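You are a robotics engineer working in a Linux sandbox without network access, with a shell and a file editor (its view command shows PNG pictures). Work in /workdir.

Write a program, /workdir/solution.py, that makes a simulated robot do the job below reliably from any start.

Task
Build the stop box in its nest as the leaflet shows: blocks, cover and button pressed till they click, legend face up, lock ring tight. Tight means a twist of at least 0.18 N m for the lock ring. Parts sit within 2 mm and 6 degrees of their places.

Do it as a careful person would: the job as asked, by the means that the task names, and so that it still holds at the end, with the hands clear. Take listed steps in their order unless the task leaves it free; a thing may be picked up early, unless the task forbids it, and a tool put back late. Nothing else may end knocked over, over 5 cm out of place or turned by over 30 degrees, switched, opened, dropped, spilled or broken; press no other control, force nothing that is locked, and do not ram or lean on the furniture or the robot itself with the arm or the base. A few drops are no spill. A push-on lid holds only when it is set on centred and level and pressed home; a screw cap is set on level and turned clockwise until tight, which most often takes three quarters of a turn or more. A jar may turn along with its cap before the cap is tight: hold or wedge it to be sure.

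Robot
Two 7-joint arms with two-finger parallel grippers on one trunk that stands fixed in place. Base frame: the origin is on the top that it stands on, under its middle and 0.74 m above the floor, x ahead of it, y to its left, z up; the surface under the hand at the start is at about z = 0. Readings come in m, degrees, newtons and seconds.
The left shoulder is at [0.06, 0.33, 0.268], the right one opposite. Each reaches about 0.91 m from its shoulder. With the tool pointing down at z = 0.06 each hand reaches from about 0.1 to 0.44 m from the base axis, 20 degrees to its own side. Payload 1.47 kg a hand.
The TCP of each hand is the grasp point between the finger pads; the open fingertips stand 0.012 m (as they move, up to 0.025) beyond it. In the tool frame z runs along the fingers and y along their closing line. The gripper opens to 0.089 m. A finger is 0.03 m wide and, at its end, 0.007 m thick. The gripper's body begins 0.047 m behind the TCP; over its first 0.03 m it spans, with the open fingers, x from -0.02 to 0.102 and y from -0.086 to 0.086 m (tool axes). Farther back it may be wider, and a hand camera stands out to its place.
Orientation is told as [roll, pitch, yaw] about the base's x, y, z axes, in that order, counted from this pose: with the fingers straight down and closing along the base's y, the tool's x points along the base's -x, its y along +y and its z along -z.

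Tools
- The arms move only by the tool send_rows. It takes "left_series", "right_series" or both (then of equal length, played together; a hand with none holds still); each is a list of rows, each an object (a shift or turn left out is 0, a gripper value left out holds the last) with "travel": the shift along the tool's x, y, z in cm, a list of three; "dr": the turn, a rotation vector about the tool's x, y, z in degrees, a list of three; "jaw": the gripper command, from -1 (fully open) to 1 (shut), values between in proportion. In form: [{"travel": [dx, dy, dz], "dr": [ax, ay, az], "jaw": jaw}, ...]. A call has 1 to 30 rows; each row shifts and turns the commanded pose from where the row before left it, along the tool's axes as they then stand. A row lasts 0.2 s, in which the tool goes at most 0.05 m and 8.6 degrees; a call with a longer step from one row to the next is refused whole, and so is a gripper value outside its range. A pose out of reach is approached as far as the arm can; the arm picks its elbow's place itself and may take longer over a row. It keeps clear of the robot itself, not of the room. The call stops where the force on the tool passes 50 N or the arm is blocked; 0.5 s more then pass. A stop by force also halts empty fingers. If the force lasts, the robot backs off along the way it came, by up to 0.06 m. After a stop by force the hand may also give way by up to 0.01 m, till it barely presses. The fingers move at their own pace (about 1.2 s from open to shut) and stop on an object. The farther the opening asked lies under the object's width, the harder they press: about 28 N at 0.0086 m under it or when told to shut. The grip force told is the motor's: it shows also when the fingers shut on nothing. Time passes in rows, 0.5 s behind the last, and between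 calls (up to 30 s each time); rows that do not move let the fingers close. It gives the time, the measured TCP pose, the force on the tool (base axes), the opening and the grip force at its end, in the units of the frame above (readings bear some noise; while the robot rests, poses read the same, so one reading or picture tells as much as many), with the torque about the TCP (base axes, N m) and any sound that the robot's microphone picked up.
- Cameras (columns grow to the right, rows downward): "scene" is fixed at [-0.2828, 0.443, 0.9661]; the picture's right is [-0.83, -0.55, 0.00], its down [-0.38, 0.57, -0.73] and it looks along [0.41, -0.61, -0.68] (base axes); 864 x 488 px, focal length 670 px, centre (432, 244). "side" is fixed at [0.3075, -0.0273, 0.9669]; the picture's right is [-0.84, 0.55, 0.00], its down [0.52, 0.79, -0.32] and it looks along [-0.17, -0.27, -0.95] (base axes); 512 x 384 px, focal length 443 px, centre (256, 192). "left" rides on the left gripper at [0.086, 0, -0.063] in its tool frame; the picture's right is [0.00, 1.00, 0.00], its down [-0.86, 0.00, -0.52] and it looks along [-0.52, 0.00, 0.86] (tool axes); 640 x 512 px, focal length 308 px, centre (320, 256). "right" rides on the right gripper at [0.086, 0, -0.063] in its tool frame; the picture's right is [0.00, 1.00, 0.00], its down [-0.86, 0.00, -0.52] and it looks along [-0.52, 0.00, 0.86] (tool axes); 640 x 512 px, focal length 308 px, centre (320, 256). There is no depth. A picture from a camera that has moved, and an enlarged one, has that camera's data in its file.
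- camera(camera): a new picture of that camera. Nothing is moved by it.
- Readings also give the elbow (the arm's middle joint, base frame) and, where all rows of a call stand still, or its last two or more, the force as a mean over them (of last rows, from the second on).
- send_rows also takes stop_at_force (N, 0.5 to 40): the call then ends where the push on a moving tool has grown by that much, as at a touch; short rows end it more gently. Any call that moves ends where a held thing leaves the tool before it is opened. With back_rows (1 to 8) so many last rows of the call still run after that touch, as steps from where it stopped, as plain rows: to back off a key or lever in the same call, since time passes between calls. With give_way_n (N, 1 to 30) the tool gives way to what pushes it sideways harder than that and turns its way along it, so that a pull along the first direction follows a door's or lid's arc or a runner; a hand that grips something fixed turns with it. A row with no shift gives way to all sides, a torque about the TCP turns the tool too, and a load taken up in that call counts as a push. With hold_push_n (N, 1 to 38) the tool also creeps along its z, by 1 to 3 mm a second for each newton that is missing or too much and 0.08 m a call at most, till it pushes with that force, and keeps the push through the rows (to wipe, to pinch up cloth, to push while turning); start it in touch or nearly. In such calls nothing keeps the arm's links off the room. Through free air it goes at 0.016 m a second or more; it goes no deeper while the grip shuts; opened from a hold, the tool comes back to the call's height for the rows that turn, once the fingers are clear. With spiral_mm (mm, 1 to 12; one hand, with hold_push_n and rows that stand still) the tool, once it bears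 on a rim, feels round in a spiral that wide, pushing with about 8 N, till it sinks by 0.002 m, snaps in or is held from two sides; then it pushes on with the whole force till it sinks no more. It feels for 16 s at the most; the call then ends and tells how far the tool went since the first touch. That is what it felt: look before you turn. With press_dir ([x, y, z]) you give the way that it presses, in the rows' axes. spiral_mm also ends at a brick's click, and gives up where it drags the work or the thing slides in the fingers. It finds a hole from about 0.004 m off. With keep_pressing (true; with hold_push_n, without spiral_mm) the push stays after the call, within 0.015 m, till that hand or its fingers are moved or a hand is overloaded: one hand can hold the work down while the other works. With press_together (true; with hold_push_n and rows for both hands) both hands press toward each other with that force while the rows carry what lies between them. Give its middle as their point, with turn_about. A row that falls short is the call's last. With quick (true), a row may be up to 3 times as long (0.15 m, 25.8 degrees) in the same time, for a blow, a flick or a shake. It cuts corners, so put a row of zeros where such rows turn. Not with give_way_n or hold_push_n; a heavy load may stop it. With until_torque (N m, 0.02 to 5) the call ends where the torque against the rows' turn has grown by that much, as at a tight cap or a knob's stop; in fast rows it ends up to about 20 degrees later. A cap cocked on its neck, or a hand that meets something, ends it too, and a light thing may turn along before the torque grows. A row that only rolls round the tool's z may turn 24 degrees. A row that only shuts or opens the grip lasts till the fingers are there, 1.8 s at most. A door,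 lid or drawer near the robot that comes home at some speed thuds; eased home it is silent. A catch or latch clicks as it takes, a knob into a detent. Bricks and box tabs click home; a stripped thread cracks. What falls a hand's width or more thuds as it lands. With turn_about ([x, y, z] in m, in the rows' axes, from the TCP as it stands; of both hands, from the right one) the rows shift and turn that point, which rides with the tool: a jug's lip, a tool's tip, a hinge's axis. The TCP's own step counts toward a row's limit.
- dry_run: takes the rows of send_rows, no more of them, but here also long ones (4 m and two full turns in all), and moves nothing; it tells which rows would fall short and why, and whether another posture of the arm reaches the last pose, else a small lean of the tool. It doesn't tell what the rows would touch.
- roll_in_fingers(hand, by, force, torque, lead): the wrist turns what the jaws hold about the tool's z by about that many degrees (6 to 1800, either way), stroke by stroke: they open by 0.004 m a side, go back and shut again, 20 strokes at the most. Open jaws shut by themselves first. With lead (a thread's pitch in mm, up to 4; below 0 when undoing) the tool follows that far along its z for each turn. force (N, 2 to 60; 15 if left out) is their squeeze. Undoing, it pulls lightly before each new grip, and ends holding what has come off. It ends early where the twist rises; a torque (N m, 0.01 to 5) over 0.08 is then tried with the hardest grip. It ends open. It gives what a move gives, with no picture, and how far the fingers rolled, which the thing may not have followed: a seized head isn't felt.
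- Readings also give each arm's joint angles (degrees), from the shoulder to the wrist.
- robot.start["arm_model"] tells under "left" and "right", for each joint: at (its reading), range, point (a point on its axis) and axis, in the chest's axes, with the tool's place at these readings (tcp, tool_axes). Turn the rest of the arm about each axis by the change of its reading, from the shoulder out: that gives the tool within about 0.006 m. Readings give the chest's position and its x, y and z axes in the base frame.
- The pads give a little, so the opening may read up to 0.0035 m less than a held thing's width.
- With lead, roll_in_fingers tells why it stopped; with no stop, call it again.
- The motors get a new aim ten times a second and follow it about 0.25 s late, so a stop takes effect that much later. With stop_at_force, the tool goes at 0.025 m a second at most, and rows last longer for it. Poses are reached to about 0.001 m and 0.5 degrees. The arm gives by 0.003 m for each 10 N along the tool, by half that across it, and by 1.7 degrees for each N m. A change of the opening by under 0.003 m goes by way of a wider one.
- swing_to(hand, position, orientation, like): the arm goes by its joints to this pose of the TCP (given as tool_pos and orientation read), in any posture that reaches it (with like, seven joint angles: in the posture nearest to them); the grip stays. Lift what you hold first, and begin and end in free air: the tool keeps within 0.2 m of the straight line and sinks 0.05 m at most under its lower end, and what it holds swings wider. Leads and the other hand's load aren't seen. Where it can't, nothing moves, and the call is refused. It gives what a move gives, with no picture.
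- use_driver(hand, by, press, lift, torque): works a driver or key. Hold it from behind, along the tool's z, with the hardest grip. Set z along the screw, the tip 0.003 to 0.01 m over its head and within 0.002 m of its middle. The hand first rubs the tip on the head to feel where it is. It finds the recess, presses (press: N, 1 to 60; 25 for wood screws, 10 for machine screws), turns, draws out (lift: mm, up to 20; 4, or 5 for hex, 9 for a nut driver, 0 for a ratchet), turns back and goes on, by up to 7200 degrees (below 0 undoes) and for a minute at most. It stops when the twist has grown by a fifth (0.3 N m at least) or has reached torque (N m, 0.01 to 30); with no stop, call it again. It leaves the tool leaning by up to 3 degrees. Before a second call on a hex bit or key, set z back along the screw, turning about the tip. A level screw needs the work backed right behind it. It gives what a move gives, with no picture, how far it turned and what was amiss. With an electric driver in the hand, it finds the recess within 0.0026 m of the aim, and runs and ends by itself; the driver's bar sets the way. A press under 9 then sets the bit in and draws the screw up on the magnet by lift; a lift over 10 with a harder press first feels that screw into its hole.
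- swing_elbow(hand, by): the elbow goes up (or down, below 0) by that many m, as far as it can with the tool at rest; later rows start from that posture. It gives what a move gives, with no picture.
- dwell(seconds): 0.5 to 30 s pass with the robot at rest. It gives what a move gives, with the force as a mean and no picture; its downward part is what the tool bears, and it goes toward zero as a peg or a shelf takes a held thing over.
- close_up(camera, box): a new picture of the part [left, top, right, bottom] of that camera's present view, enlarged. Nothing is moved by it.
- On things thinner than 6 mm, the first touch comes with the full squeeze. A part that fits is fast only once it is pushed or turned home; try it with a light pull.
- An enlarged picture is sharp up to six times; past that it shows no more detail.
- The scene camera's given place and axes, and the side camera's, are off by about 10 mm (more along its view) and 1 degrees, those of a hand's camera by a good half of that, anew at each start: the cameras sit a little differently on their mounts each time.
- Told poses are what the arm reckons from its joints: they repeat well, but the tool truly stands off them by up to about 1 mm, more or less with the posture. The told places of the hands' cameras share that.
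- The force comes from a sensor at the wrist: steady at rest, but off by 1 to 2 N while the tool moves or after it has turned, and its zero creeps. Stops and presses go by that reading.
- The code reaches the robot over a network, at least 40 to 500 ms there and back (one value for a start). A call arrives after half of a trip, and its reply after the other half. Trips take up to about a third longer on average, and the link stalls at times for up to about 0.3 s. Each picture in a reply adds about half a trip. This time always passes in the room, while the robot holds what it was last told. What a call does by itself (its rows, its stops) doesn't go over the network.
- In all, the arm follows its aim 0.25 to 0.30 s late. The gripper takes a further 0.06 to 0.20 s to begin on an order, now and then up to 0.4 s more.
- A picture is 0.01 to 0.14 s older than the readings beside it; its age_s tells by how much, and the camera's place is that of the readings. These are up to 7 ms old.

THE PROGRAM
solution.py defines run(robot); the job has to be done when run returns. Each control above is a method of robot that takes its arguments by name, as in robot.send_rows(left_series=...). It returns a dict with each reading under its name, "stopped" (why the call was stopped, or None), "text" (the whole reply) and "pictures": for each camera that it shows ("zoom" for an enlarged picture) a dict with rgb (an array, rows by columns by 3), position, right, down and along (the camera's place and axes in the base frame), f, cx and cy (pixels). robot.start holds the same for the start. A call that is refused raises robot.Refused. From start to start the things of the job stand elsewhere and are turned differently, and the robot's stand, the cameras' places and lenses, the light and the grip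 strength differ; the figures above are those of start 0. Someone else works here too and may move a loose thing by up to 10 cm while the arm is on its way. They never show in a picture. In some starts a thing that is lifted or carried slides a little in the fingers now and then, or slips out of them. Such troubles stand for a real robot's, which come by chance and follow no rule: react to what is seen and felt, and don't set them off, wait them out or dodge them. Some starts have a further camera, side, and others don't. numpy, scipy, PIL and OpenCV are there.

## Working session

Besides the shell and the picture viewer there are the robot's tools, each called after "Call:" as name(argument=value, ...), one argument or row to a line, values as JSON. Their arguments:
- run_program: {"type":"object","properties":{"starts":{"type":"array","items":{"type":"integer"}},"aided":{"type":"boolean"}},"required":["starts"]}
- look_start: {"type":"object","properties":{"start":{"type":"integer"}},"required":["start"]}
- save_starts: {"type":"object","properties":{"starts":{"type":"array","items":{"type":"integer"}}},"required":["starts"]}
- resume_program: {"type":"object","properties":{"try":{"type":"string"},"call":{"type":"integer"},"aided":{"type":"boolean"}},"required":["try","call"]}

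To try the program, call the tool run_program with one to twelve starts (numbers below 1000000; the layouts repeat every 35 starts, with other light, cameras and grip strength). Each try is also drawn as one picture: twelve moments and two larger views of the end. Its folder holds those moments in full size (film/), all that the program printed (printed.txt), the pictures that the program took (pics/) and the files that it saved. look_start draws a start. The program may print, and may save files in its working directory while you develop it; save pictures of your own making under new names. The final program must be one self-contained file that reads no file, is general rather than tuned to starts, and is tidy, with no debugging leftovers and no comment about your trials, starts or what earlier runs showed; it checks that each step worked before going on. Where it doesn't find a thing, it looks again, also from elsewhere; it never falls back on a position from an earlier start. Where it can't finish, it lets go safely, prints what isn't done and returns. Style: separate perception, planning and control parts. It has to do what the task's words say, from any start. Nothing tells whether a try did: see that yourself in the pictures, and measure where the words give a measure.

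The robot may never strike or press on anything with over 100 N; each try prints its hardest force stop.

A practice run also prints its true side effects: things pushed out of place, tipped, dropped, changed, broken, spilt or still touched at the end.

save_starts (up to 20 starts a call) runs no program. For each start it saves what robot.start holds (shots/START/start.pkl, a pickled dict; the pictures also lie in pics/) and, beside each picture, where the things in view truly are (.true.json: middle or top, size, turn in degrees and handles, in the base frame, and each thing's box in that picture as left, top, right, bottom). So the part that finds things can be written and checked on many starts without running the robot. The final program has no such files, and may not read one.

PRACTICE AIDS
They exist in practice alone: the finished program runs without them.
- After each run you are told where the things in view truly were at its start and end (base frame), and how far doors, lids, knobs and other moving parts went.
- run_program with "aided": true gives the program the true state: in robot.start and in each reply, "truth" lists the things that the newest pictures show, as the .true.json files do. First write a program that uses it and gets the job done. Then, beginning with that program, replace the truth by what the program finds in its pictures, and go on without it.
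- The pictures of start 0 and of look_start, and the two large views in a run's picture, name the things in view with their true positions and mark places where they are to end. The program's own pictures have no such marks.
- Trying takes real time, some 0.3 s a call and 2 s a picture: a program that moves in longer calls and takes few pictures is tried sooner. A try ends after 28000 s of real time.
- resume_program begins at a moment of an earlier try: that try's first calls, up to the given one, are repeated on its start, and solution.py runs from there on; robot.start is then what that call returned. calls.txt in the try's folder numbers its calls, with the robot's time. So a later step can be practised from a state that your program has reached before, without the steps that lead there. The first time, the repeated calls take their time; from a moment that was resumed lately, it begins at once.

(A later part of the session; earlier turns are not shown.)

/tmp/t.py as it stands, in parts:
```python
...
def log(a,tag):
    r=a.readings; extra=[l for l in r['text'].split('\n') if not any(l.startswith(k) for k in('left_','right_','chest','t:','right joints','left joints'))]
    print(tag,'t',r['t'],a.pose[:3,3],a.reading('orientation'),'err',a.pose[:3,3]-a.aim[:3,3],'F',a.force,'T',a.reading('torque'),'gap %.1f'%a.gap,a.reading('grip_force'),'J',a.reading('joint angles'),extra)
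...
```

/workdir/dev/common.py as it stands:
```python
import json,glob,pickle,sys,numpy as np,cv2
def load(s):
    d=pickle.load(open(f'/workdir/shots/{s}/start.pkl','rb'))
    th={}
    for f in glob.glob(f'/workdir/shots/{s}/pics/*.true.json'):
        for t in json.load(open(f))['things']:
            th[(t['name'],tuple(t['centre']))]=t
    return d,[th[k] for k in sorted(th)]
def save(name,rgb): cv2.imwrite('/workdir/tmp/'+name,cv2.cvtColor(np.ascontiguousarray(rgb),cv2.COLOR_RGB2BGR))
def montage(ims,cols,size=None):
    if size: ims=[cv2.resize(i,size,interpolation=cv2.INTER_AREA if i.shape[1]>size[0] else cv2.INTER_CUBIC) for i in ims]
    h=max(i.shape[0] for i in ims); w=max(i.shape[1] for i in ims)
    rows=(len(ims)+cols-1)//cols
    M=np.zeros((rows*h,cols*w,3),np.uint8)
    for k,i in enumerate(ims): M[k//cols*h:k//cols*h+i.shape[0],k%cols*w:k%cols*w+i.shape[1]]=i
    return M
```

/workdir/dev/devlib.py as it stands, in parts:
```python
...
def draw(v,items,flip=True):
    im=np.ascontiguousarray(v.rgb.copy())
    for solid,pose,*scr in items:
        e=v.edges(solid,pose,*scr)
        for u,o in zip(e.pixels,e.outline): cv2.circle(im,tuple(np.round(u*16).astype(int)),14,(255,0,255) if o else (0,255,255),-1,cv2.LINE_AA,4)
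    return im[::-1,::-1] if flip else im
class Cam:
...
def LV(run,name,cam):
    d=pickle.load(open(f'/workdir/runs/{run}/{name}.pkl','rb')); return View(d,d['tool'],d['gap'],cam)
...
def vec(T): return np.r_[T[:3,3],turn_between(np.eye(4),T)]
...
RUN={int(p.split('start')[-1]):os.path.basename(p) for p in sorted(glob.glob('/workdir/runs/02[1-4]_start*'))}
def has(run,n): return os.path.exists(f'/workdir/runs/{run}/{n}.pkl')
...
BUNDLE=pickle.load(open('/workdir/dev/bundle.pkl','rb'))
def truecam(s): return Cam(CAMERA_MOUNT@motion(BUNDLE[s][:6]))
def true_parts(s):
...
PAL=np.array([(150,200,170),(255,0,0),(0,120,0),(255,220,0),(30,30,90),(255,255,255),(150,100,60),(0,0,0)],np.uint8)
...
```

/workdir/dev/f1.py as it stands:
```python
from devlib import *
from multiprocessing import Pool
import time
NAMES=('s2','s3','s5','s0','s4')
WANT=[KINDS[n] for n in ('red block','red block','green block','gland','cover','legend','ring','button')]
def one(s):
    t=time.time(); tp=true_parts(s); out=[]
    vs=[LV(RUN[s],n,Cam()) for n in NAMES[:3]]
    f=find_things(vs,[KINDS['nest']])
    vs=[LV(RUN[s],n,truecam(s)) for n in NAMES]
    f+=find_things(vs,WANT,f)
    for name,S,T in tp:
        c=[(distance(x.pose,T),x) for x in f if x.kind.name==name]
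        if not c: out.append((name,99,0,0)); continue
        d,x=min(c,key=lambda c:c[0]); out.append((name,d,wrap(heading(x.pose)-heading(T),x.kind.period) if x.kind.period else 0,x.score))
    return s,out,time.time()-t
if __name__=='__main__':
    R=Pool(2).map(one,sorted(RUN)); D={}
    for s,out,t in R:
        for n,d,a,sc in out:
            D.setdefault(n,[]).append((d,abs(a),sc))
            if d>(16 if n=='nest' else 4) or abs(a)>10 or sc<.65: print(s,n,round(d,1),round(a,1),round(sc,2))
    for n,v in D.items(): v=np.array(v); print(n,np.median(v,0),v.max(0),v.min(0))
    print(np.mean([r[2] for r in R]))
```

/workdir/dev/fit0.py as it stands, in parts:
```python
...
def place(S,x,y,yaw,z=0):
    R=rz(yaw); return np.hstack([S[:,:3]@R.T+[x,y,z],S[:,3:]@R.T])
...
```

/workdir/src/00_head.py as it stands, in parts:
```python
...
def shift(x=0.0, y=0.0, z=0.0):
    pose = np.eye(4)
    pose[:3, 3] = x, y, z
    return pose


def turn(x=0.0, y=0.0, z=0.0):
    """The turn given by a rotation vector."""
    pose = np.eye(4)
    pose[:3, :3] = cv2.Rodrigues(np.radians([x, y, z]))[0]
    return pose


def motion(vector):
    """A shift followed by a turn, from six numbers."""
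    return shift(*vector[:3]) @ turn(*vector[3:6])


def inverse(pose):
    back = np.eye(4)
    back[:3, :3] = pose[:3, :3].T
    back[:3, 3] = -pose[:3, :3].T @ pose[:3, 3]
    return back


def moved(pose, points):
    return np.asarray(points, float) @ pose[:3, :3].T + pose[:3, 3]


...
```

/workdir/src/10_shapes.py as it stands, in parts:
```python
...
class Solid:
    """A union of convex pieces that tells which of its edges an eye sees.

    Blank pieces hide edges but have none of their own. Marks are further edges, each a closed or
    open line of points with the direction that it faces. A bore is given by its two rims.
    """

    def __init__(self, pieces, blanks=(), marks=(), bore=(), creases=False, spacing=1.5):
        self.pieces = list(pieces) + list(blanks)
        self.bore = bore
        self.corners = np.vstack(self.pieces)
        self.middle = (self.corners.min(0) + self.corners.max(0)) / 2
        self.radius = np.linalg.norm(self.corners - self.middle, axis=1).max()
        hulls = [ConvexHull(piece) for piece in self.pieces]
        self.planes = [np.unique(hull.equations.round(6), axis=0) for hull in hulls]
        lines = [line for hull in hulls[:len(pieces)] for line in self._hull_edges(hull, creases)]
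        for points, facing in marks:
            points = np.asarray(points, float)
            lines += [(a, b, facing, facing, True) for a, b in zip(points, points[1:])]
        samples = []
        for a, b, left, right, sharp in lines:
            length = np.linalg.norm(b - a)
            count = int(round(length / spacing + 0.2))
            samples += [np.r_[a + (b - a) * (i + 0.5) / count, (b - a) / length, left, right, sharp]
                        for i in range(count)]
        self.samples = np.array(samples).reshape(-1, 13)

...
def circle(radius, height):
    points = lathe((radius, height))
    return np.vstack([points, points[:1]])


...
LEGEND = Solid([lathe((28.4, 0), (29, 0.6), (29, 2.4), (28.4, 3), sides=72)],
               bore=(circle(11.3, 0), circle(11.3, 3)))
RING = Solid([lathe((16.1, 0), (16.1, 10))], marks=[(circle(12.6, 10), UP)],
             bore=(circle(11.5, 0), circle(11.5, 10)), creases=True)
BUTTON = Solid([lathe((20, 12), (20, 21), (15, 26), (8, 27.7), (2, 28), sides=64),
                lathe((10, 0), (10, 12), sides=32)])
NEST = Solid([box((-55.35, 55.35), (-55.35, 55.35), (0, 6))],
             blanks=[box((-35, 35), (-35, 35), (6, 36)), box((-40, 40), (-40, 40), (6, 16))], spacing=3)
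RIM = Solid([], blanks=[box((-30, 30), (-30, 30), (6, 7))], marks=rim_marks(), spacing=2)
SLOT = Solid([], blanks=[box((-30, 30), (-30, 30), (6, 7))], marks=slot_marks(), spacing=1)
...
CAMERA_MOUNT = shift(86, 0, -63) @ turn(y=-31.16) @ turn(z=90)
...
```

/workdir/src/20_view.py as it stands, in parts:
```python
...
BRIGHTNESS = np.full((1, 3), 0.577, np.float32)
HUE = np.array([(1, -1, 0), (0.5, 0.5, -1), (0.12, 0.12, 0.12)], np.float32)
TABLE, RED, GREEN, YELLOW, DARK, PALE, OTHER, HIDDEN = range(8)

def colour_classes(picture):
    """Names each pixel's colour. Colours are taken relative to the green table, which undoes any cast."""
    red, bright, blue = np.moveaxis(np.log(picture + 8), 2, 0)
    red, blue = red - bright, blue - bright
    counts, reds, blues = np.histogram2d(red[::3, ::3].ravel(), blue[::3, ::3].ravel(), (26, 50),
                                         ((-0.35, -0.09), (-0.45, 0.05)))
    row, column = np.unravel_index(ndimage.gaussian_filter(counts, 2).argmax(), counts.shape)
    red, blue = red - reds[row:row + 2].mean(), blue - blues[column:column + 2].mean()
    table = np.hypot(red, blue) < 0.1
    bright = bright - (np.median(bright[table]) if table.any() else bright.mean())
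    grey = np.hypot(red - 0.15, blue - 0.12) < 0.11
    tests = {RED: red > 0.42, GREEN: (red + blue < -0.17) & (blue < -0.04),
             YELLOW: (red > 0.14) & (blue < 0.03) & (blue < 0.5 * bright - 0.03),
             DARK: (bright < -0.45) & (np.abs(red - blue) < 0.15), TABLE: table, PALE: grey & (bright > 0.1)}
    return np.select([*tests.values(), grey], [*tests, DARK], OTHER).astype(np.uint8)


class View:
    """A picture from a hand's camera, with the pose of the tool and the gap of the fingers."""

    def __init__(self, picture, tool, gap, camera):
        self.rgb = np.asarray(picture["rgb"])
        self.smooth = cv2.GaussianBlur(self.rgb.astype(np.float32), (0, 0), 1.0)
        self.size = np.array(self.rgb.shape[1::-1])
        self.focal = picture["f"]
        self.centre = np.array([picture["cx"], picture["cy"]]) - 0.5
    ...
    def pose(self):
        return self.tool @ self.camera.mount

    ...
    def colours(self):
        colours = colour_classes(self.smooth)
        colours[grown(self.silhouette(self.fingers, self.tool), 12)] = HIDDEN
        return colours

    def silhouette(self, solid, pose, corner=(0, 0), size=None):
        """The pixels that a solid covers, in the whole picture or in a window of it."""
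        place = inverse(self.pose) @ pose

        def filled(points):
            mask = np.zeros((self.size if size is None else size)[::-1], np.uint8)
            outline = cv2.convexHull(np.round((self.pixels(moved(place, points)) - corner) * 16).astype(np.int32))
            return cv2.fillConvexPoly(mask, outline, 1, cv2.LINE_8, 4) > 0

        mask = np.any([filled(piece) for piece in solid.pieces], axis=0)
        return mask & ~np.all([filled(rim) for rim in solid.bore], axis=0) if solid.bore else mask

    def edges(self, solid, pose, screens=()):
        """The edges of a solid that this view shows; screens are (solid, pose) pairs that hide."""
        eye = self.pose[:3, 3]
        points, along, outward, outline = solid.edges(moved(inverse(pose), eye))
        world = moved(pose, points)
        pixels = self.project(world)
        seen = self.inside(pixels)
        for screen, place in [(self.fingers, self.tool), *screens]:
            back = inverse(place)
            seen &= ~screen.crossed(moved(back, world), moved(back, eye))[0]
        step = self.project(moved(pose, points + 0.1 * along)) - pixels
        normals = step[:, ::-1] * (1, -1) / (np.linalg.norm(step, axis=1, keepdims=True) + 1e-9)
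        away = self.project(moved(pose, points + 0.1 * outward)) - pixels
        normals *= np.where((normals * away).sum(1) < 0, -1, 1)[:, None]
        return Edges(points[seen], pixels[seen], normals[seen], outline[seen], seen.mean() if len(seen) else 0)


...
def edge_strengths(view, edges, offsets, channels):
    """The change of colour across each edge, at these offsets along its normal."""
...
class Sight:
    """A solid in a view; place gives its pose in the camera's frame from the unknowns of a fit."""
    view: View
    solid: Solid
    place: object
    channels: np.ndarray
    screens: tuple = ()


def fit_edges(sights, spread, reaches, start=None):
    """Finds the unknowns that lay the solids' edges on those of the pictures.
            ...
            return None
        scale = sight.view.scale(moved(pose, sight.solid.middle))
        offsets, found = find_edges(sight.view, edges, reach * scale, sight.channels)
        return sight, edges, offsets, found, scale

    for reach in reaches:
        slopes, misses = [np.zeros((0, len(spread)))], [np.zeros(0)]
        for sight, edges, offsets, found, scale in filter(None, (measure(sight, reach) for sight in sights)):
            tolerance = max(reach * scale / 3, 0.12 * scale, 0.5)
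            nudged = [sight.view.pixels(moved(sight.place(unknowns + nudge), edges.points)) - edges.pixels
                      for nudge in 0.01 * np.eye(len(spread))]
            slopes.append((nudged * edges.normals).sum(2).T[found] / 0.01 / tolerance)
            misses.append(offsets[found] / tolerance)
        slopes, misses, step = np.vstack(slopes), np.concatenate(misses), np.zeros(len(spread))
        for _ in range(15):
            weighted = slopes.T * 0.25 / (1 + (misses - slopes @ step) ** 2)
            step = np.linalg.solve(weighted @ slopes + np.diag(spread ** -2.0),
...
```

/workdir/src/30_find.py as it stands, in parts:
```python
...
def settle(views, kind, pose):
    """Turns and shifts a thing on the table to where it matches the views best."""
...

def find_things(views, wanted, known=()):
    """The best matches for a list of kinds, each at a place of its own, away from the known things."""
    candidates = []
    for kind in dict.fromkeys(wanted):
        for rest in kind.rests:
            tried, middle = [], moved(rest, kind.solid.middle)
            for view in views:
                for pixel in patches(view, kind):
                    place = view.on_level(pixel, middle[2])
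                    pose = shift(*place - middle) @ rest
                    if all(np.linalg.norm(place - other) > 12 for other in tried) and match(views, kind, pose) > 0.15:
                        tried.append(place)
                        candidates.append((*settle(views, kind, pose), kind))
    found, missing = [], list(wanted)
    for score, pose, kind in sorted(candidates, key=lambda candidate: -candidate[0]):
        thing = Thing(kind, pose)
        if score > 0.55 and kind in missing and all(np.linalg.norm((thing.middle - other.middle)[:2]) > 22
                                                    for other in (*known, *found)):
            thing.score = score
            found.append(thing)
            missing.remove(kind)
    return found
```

View /workdir/tmp/o.png

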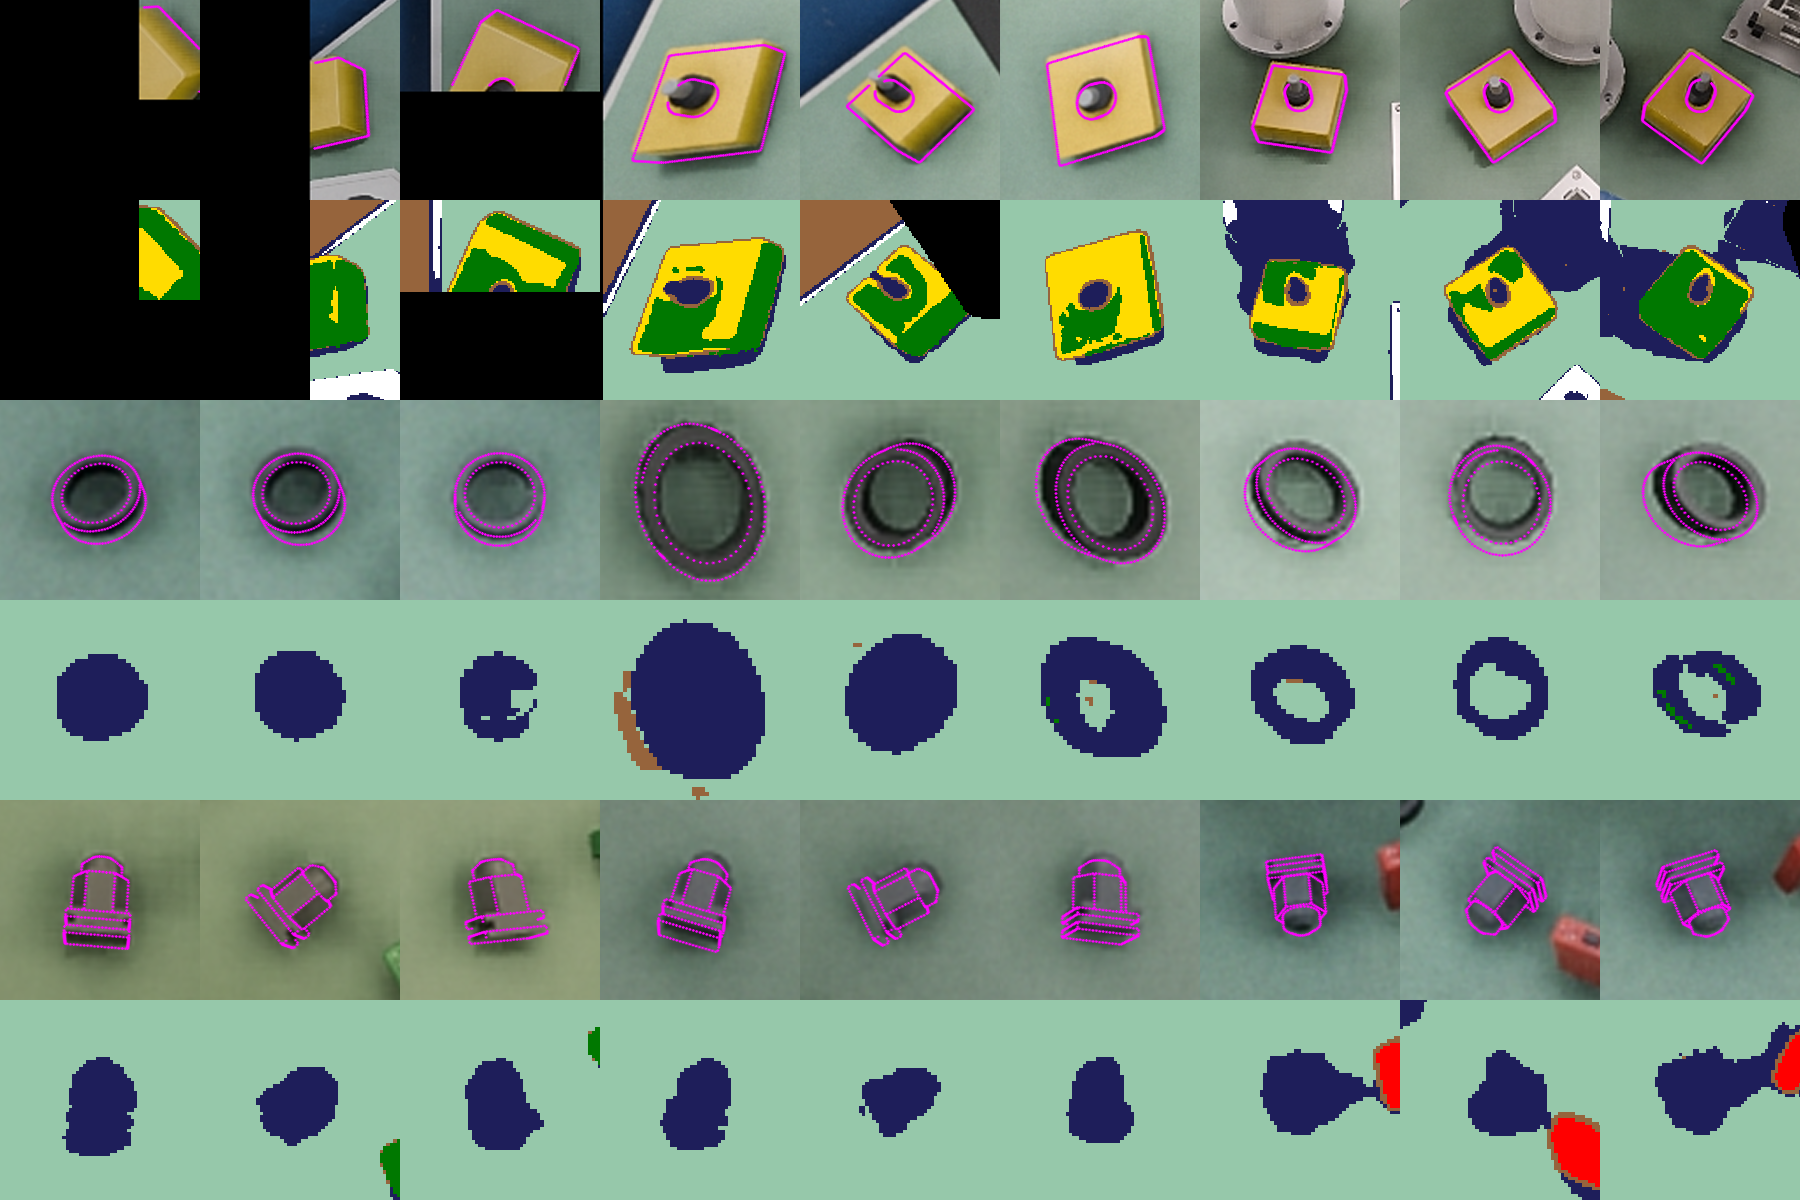

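```bash
cd /workdir; python3 - <<'E'
p='src/10_shapes.py'; s=open(p).read()
s=s.replace(" A bore is given by its two rims.","").replace("marks=(), bore=(), ","marks=(), ").replace("        self.bore = bore\n","")
s=s.replace(",\n               bore=(circle(11.3, 0), circle(11.3, 3)))",")").replace(",\n             bore=(circle(11.5, 0), circle(11.5, 10)), creases",", creases")
open(p,'w').write(s)
p='src/20_view.py'; s=open(p).read()
a=s.index('def colour_classes'); b=s.index('class View')
s=s[:a]+'''def colour_classes(picture, shade):
    """Names each pixel's colour, relative to the green table: that undoes a cast, and wide shadows."""
    red, bright, blue = np.moveaxis(np.log(picture + 8), 2, 0)
    red, blue = red - bright, blue - bright
    counts, reds, blues = np.histogram2d(red[::3, ::3].ravel(), blue[::3, ::3].ravel(), (26, 50),
                                         ((-0.35, -0.09), (-0.45, 0.05)))
    row, column = np.unravel_index(ndimage.gaussian_filter(counts, 2).argmax(), counts.shape)
    red, blue = red - reds[row:row + 2].mean(), blue - blues[column:column + 2].mean()
    table = np.hypot(red, blue) < 0.1
    weight = table + 0.002
    bright = bright - ndimage.uniform_filter(bright * weight, shade) / ndimage.uniform_filter(weight, shade)
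    grey = np.hypot(red - 0.15, blue - 0.12) < 0.11
    tests = {RED: red > 0.42, GREEN: (red + blue < -0.17) & (np.maximum(red, blue) < -0.04),
             YELLOW: (red > 0.14) & (blue < np.minimum(0.03, 0.3 * bright - 0.03)),
             DARK: (bright < -0.3) & (np.abs(red - blue) < 0.15), TABLE: table, PALE: grey & (bright > 0.15)}
    return np.select([*tests.values(), grey], [*tests, DARK], OTHER).astype(np.uint8)


'''+s[b:]
s=s.replace("colour_classes(self.smooth)","colour_classes(self.smooth, int(60 * self.focal / self.pose[2, 3]))")
a=s.index('        place = inverse(self.pose) @ pose\n\n        def filled'); b=s.index('    def edges(self, solid, pose, screens')
s=s[:a]+'''        place = inverse(self.pose) @ pose
        mask = np.zeros((self.size if size is None else size)[::-1], np.uint8)
        for piece in solid.pieces:
            pixels = np.round((self.pixels(moved(place, piece)) - corner) * 16).astype(np.int32)
            cv2.fillConvexPoly(mask, cv2.convexHull(pixels), 1, cv2.LINE_8, 4)
        return mask > 0

'''+s[b:]
s=s.replace("    screens: tuple = ()\n","    screens: tuple = ()\n    slack: float = 0.12\n").replace("0.12 * scale, 0.5)","sight.slack * scale, 0.5)")
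open(p,'w').write(s)
p='src/30_find.py'; s=open(p).read()
s=s.replace('''def find_things(''','''def fit_on_table(views, kind, pose, reaches):
    """Shifts and turns a thing on the table till its edges fit; tells the share of them that were met."""
    middle = moved(pose, kind.solid.middle)

    def placed(values):
        return shift(*middle + (*values[:2], 0)) @ turn(z=values[2]) @ shift(*-middle) @ pose

    sights = [Sight(view, kind.solid, lambda values, back=inverse(view.pose): back @ placed(values), kind.channels)
              for view in views]
    values, shares = fit_edges(sights, (4, 4, 12 if kind.period else 0.01), reaches)
    return max(shares), placed(values)


def find_things(''')
s=s.replace('''                        candidates.append((*settle(views, kind, pose), kind))
''','''                        score, pose = settle(views, kind, pose)
                        if score > 0.5:
                            candidates.append((score, pose, kind))
''')
s+='''def calibrate(camera, nest, near, far):
    """Finds how the camera sits on the hand, from views of the nest with the hand turned both ways.

    Returns the pose of the nest, with x toward the slot of the base, and the share of edges met.
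    """
    def mount(values):
        return CAMERA_MOUNT @ motion(values[:6])

    def plate(values):
        return nest @ shift(*values[6:8]) @ turn(z=values[8])

    def base(values):
        return plate(values) @ shift(*values[9:11]) @ turn(z=values[11])

    def sights(views, solid, place, channels, **options):
        return [Sight(view, solid, lambda values, tool=view.tool: inverse(tool @ mount(values)) @ place(values),
                      channels, **options) for view in views]

    spread, values = (5, 5, 8, 0.5, 0.5, 0.5, 15, 15, 5, 0.5, 0.5, 0.5), None
    outlines = sights(near, NEST, plate, HUE) + sights(far, NEST, plate, HUE, slack=2.0)
    for reach in (15, 12, 10, 8, 6, 4, 3, 2, 1.2, 1, 0.7, 0.5, 0.5):
        rims = sights(near, RIM, base, BRIGHTNESS) if reach < 1.5 else []
        values, shares = fit_edges(outlines + rims, spread, [reach], values)
        camera.mount = mount(values)

    def slot_edges(pose):
        seen = [(view, view.edges(SLOT, pose)) for view in near]
        return sum(np.minimum(edge_strengths(view, edges, np.arange(-2, 2.1, 0.5), BRIGHTNESS).max(1), 15).sum()
                   for view, edges in seen if len(edges.points))

    side = max((turn(z=angle) for angle in (0, 90, 180, 270)), key=lambda side: slot_edges(base(values) @ side))
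    camera.debug = values, sorted(slot_edges(base(values) @ turn(z=a)) for a in (0, 90, 180, 270))
    return plate(values) @ side, np.mean(shares[:len(near)])


'''
open(p,'w').write(s)
E
cd dev; cat > c6.py <<'E'
from devlib import *
from multiprocessing import Pool
import time
def one(s):
    t=time.time(); cam=Cam(); T=[p for p in true_parts(s) if p[0]=='nest'][0][2]
    far=[LV(RUN[s],n,cam) for n in ('s2','s3','s5')]
    f=find_things(far,[KINDS['nest']])[0]
    near=[LV(RUN[s],n,cam) for n in ('n0','n2','n4') if has(RUN[s],n)]
    N,sh=calibrate(cam,f.pose,near,far)
    return s,cam.debug[0],vec(inverse(T)@N)[[0,1,5]],sh,cam.debug[1],time.time()-t
if __name__=='__main__':
    R=Pool(2).map(one,sorted(RUN))
    for s,x,d,sh,sl,t in R: print(s,x[:6],x[9:],d,round(sh,2),round(sl[3]/sl[2],1))
    print(np.mean([r[1] for r in R],0),np.mean([r[5] for r in R]))
    pickle.dump({r[0]:r[1] for r in R},open('bundle.pkl','wb'))
E
export OMP_NUM_THREADS=1; python3 c6.py; python3 f1.py
```

```text
0 [-2.35  4.11  1.18 -0.26 -0.06 -0.18] [ 0.33  0.38 -0.11] [0.61 0.38 0.08] 0.97 1.9
1 [ -1.     3.41 -11.76   0.57  -0.01   0.65] [-0.61  0.24 -0.08] [ 0.63  0.5  -0.24] 0.74 2.8
2 [ 3.84  4.43 -9.95  0.43  0.08 -0.56] [-0.18 -0.55 -0.16] [-0.56 -0.73  0.22] 0.91 2.8
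3 [-0.62 -3.14 -9.33 -0.19  0.34 -0.51] [-0.23 -0.86 -0.07] [0.75 0.02 0.04] 0.8 2.6
4 [-1.82  0.51  3.12 -0.54 -0.42  0.06] [-0.15  0.19 -0.09] [0.05 0.07 0.22] 0.91 2.7
5 [ 0.88  3.59 12.42  0.7   0.1  -0.09] [-0.21  0.16 -0.25] [-0.17  0.12  0.39] 0.95 3.4
6 [-1.56  2.7  -1.61 -0.03  0.16 -0.51] [-0.11  0.16 -0.12] [ 0.34 -0.26  0.34] 0.97 2.9
7 [ 4.54  0.99  5.75 -0.17  0.4   0.08] [-0.13  0.04 -0.23] [ 1.32 -1.24  0.23] 0.94 2.7
8 [ 4.22 -0.96  4.16  0.46 -0.12 -0.44] [ 0.11  0.25 -0.16] [-0.03 -0.09  0.26] 0.98 3.1
9 [ 4.11 -2.6   2.47  0.14 -0.24 -0.94] [-0.87  0.26 -0.07] [-1.32 -0.27  0.2 ] 0.85 3.1
10 [-3.62 -2.97  0.49  0.15  0.23 -0.4 ] [-0.4  -0.48 -0.01] [-0.43  0.43  0.16] 0.84 3.0
11 [ 0.   -0.4   1.84 -0.01  0.07  0.44] [ 0.3   0.31 -0.15] [ 0.62  0.01 -0.1 ] 0.96 3.3
12 [-0.61 -1.56 10.46 -0.3   0.02 -0.29] [ 0.23  0.23 -0.1 ] [-0.51  0.7   0.39] 0.92 3.1
13 [ 1.31 -3.24 -5.96  0.56 -0.5  -0.21] [-0.63  0.45  0.06] [0.04 0.57 0.01] 0.84 2.9
14 [-0.59 -4.23  7.14  0.36  0.44  0.23] [-0.14  0.8  -0.06] [-0.13 -0.18  0.59] 0.91 2.4
15 [-1.29 -3.9   5.57  0.31  0.54 -0.29] [-0.25  0.33 -0.11] [0.32 0.26 0.09] 0.82 3.0
16 [-1.14  1.71 14.33 -0.04  0.59  0.05] [-0.26  0.24 -0.12] [0.35 0.07 0.28] 0.94 3.2
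17 [-3.69  2.28  2.64 -0.18  0.34 -0.62] [-0.29  0.15 -0.1 ] [0.09 0.02 0.17] 1.0 2.7
18 [ 0.82 -1.49  1.68  0.53  0.1  -0.49] [ 0.29  0.44 -0.07] [-0.25  0.71  0.23] 0.9 2.8
19 [ 6.78 -3.56 -3.54 -0.29 -0.19 -0.24] [ 0.68  0.33 -0.06] [0.62 0.47 0.13] 0.81 2.8
20 [-5.02  8.44 -2.69 -0.32 -0.37 -0.63] [-0.18 -0.28 -0.22] [-1.23 -0.99  0.94] 0.9 2.9
21 [ 0.91  4.64  0.02  0.28  0.16 -0.71] [ 0.12  0.19 -0.05] [-0.42  0.44  0.69] 0.98 2.8
22 [-3.58 -1.77 -3.29  0.36  0.17 -0.85] [-0.27 -0.32 -0.02] [-0.5   0.21  0.16] 0.89 3.0
23 [ -6.22   0.08 -12.3   -0.64  -0.26   0.23] [-0.28 -0.82 -0.07] [-0.17  0.62  0.39] 0.82 3.4
24 [ 4.42 -3.97 -8.35  0.79 -0.43  0.01] [-0.17  0.16 -0.15] [ 0.67 -0.27  0.37] 0.82 2.5
25 [ 3.66 -3.73 -3.66  0.06 -0.18  0.24] [ 0.45  0.25 -0.1 ] [0.67 0.22 0.07] 0.79 2.6
26 [-0.81 -8.08  1.99  0.13 -0.02  0.19] [-0.31  0.24 -0.1 ] [ 0.62  0.46 -0.09] 0.82 3.1
27 [ 2.51 -0.02  3.45 -0.16 -0.09 -0.01] [-0.22 -0.02  0.02] [-2.03 -0.04 -0.09] 0.91 2.0
28 [-1.35  0.77  1.48  0.04 -0.11 -0.21] [-0.28  0.17  0.  ] [ 0.04  0.01 -0.25] 1.0 2.8
29 [-2.7   3.69  4.62 -0.06 -0.76 -0.37] [-0.12  0.34 -0.15] [-0.22 -0.3   0.14] 0.97 2.7
30 [1.88 4.22 7.14 0.69 0.09 0.47] [-0.1   0.25 -0.16] [ 0.25 -0.75 -0.32] 0.92 3.5
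31 [ 1.83  2.13  0.8   0.64 -0.05 -0.65] [-0.26  0.22  0.01] [ 0.66 -0.35 -0.02] 1.0 2.1
32 [ 0.46  0.36  0.13 -0.36  0.34 -0.2 ] [-0.23  0.15 -0.12] [ 0.44 -0.17  0.06] 0.96 3.1
33 [ 3.68  1.88 -2.28  0.12  0.35 -0.43] [ 0.06  0.27 -0.08] [ 1.84 -0.12  0.1 ] 0.93 2.5
34 [-0.7  -5.99  9.73 -0.35 -0.05 -0.47] [ 0.4   0.31 -0.15] [0.33 0.43 0.23] 0.91 2.9
[ 0.21 -0.05  0.8   0.1   0.02 -0.22  1.07 -0.23  0.17 -0.11  0.12 -0.1 ] 1.0684355463300432
0 gland 191.6 52.0 0.68
0 ring 196.6 0 0.76
1 gland 4.4 0.0 0.83
1 cover 17.0 1.0 0.68
2 gland 255.6 -5.0 0.56
2 ring 345.0 0 0.8
3 gland 256.1 -122.0 0.62
3 ring 248.6 0 0.71
6 ring 81.6 0 0.67
8 gland 707.6 -155.0 0.6
8 ring 407.3 0 0.78
10 legend 651.5 0 0.66
10 ring 727.2 0 0.63
10 green block 422.9 4.0 0.82
10 red block 0.5 14.0 0.72
12 ring 4.4 0 0.82
14 red block 4.3 5.0 0.86
15 ring 585.2 0 0.77
17 gland 241.0 178.0 0.68
17 ring 447.6 0 0.74
18 gland 18.6 -150.0 0.8
20 gland 16.0 -147.0 0.72
20 legend 6.0 0 0.83
20 cover 4.3 1.0 0.9
20 button 6.1 0 0.95
20 red block 6.7 1.0 0.86
21 gland 4.6 9.0 0.8
21 ring 2.3 0 0.63
23 red block 5.4 6.0 0.82
24 gland 18.5 167.0 0.72
25 gland 376.1 42.0 0.61
25 ring 492.9 0 0.76
26 gland 491.6 -114.0 0.58
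26 ring 223.1 0 0.79
27 gland 4.2 1.0 0.79
27 green block 4.9 -3.0 0.74
27 red block 6.3 15.0 0.86
28 gland 4.1 0.0 0.81
29 ring 791.7 0 0.68
30 gland 4.3 0.0 0.84
31 gland 464.5 118.0 0.65
31 legend 16.4 0 0.69
31 ring 63.7 0 0.76
31 red block 1.3 -3.0 0.65
34 green block 5.6 -16.0 0.79
gland [3.26 2.   0.81] [707.59 178.     0.87] [0.46 0.   0.56]
legend [1.42 0.   0.84] [651.53   0.     0.86] [0.32 0.   0.66]
cover [1.54 1.   0.89] [16.96  2.    0.91] [0.06 0.   0.68]
ring [2.28 0.   0.75] [791.72   0.     0.84] [0.5  0.   0.63]
button [1.05 0.   0.94] [6.11 0.   0.97] [0.32 0.   0.88]
red block [1.45 3.   0.83] [ 6.74 15.    0.89] [0.22 0.   0.65]
green block [1.42 3.   0.82] [422.87  16.     0.92] [0.29 0.   0.74]
nest [5.78 0.   0.92] [12.97  0.    0.97] [1.39 0.   0.84]
3.2350764206477574
```

```bash
cd /workdir/dev; cat > f3.py <<'E'
from devlib import *
import sys
ims=[]
for s in map(int,sys.argv[1].split(',')):
    for n in sys.argv[2].split(','):
        v=LV(RUN[s],n,truecam(s)); im=v.rgb.copy()
        for nm,S,T in true_parts(s):
            cs,_=cv2.findContours(v.silhouette(S,T).astype(np.uint8),cv2.RETR_EXTERNAL,cv2.CHAIN_APPROX_NONE); cv2.drawContours(im,cs,-1,(255,0,255),1)
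        ims.append(im[::-1,::-1])
        if len(sys.argv)>4: ims.append(PAL[v.colours][::-1,::-1])
save('o.png',montage(ims,int(sys.argv[3])))
E
python3 f3.py 10,20 s2,s3,s4 3
```

```text
(no output)
```

View /workdir/tmp/o.png

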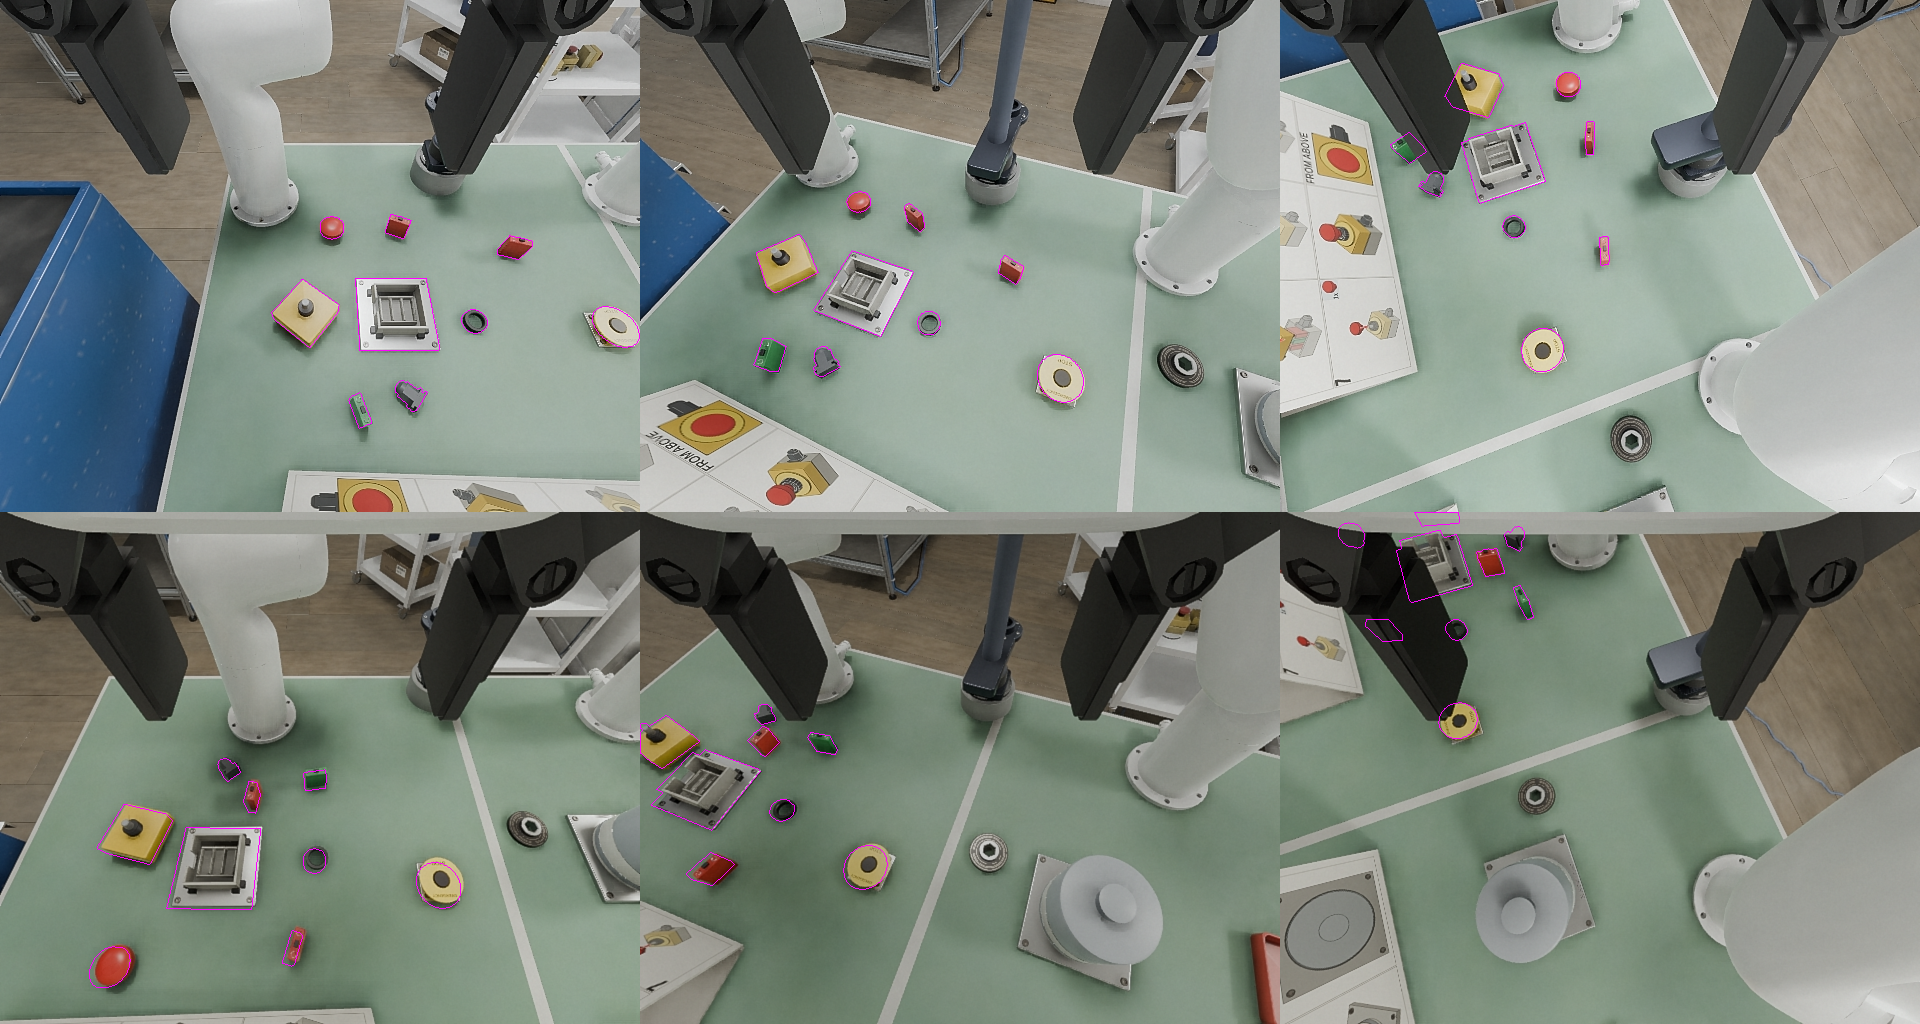

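```bash
cd /workdir/dev; cat > c7.py <<'E'
from devlib import *
from multiprocessing import Pool
def one(s):
    cam=truecam(s); tp=true_parts(s); N0=[p for p in tp if p[0]=='nest'][0][2]
    far=[LV(RUN[s],n,cam) for n in ('s2','s3','s5','s0','s4')]
    near=[LV(RUN[s],n,cam) for n in ('n0','n1','n2','n3','n4') if has(RUN[s],n)]
    M=lambda x:CAMERA_MOUNT@motion(x[:6]); F=lambda x:np.diag([1+x[9]/100,1+x[9]/100,1,1])
    class V2(View): pass
    x=np.r_[BUNDLE[s][:6],0,0,0,0]
    pl=lambda x:N0@shift(*x[6:8])@turn(z=x[8])
    ss=[Sight(v,NEST,lambda x,v=v:F(x)@inverse(v.tool@M(x))@pl(x),HUE) for v in near]
    ss+=[Sight(v,S,lambda x,v=v,T=T:F(x)@inverse(v.tool@M(x))@T,HUE,slack=1) for v in far for n,S,T in tp if n in('nest','cover','button','legend','red block')]
    x,sh=fit_edges(ss,[5,5,8,1,1,1,2,2,.5,2],[6,4,3,2,1.5,1,1],x)
    return s,x,np.mean(sh[:len(near)]),np.mean([q for q in sh[len(near):] if q>0]),far[0].focal
if __name__=='__main__':
    for s,x,a,b,f in Pool(2).map(one,sorted(RUN)[::2]): print(s,x[:6]-BUNDLE[s][:6],x[6:],round(a,2),round(b,2),f)
E
export OMP_NUM_THREADS=1; python3 c7.py
```

```text
0 [ 0.3  -0.39 -0.53 -0.15 -0.04 -0.21] [0.32 0.36 0.14 0.26] 0.94 0.68 308.0
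2 [-0.25  0.8  -0.66  0.26  0.06  0.12] [-0.11 -0.79  0.12  0.29] 0.9 0.83 308.0
4 [ 0.26  0.66 -0.88  0.19 -0.09  0.08] [0.11 0.26 0.17 0.3 ] 0.93 0.83 308.0
6 [ 0.47 -1.8  -2.28  0.01 -0.15  0.17] [-0.1  -0.23  0.12  0.7 ] 0.78 0.77 308.0
8 [-0.5  -0.19 -1.89  0.08  0.11  0.18] [-0.15 -0.14  0.07  0.68] 0.84 0.89 308.0
10 [-0.14 -1.33 -1.69 -0.22  0.04  0.28] [-0.42  0.37 -0.12  0.75] 0.86 0.82 308.0
12 [-0.5   0.22 -0.81  0.12  0.13  0.29] [-0.21  0.59  0.11  0.33] 0.9 0.82 308.0
14 [-0.08  0.68 -0.97  0.22  0.    0.53] [-0.19 -0.07  0.05  0.53] 0.91 0.73 308.0
16 [ 0.28  0.48 -0.72  0.2  -0.13  0.17] [-0.09  0.07  0.03  0.37] 0.9 0.82 308.0
18 [-0.15  0.23 -0.98  0.13  0.    0.21] [-0.24  0.59  0.12  0.79] 0.87 0.84 308.0
20 [ 1.25 -5.39 -6.13 -0.11  0.1   0.77] [ 0.24 -3.59 -0.17  1.09] 0.36 0.76 308.0
22 [-0.37 -0.67 -2.31  0.03  0.1   0.2 ] [-0.56  0.19 -0.14  0.74] 0.84 0.83 308.0
24 [-0.49 -0.26 -0.8   0.09  0.15  0.19] [-0.04 -0.32  0.2   0.26] 0.83 0.78 308.0
26 [-0.15 -1.15 -1.72 -0.3   0.06 -0.23] [0.05 0.5  0.15 0.77] 0.82 0.79 308.0
28 [-0.26 -0.89 -1.69 -0.18  0.07 -0.14] [ 0.02  0.07 -0.04  0.78] 0.96 0.84 308.0
30 [-0.31 -1.07 -1.3  -0.24  0.07 -0.41] [-0.12 -0.7   0.17  0.67] 0.74 0.71 308.0
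32 [ 0.08  1.09 -0.9   0.22 -0.05 -0.06] [ 0.08 -0.    0.06  0.44] 0.97 0.85 308.0
34 [-0.4  -1.29 -2.1  -0.22  0.14  0.08] [-0.43  0.35  0.11  0.79] 0.81 0.85 308.0
```

```bash
cd /workdir/dev; cat > c8.py <<'E'
from devlib import *
s=20; cam=truecam(s); T=[p for p in true_parts(s) if p[0]=='nest'][0][2]
ims=[]
for n in ('n0','n1','n2','n4'):
    v=LV(RUN[s],n,cam); ims.append(draw(v,[(NEST,T),(RIM,T)])); print(n,v.tool[:3,3],v.focal,v.centre,v.size)
for n in ('s0','s1','s2','s3'): print(n,LV(RUN[s],n,cam).tool[:3,3])
save('o.png',montage(ims,4,(480,384)))
E
python3 c8.py; cat ../runs/023_start20/printed.txt | head; grep -n "" ../runs/023_start20/calls.txt | sed -n 8,30p | cut -c1-150
```

```text
n0 [ 331.73 -367.12   90.08] 635.9 [321.6 224.5] [640 512]
n1 [ 334.29 -363.7    89.92] 633.9 [318.5 226.7] [640 512]
n2 [ 331.89 -361.32   90.08] 638.0 [322.6 223.4] [640 512]
n4 [ 330.54 -367.91  199.76] 1024.0 [322.8 458.3] [640 512]
s0 [ 299.9 -399.5  379.6]
s1 [ 339.67 -520.16  379.42]
s2 [ 360.61 -228.78  380.  ]
s3 [340.04  60.12 379.49]
swing failed right [ 333. -365.  140.] None
8:8 9.0 s close_up
9:9 13.0 s swing_to
10:10 13.2 s camera
11:11 15.0 s swing_to
12:12 15.3 s camera
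13:13 17.5 s swing_to
14:14 17.7 s camera
15:15 20.4 s swing_to
16:16 20.6 s camera
17:17 23.2 s swing_to
18:18 23.4 s camera
19:19 25.4 s swing_to
20:20 25.6 s camera
21:21 28.4 s swing_to
22:22 28.6 s close_up
23:23 30.6 s send_rows
24:24 30.8 s close_up
25:25 32.6 s send_rows
26:26 32.8 s close_up
27:27 35.2 s send_rows
28:28 35.5 s close_up
29:29 38.3 s send_rows
30:30 39.5 s swing_to
```

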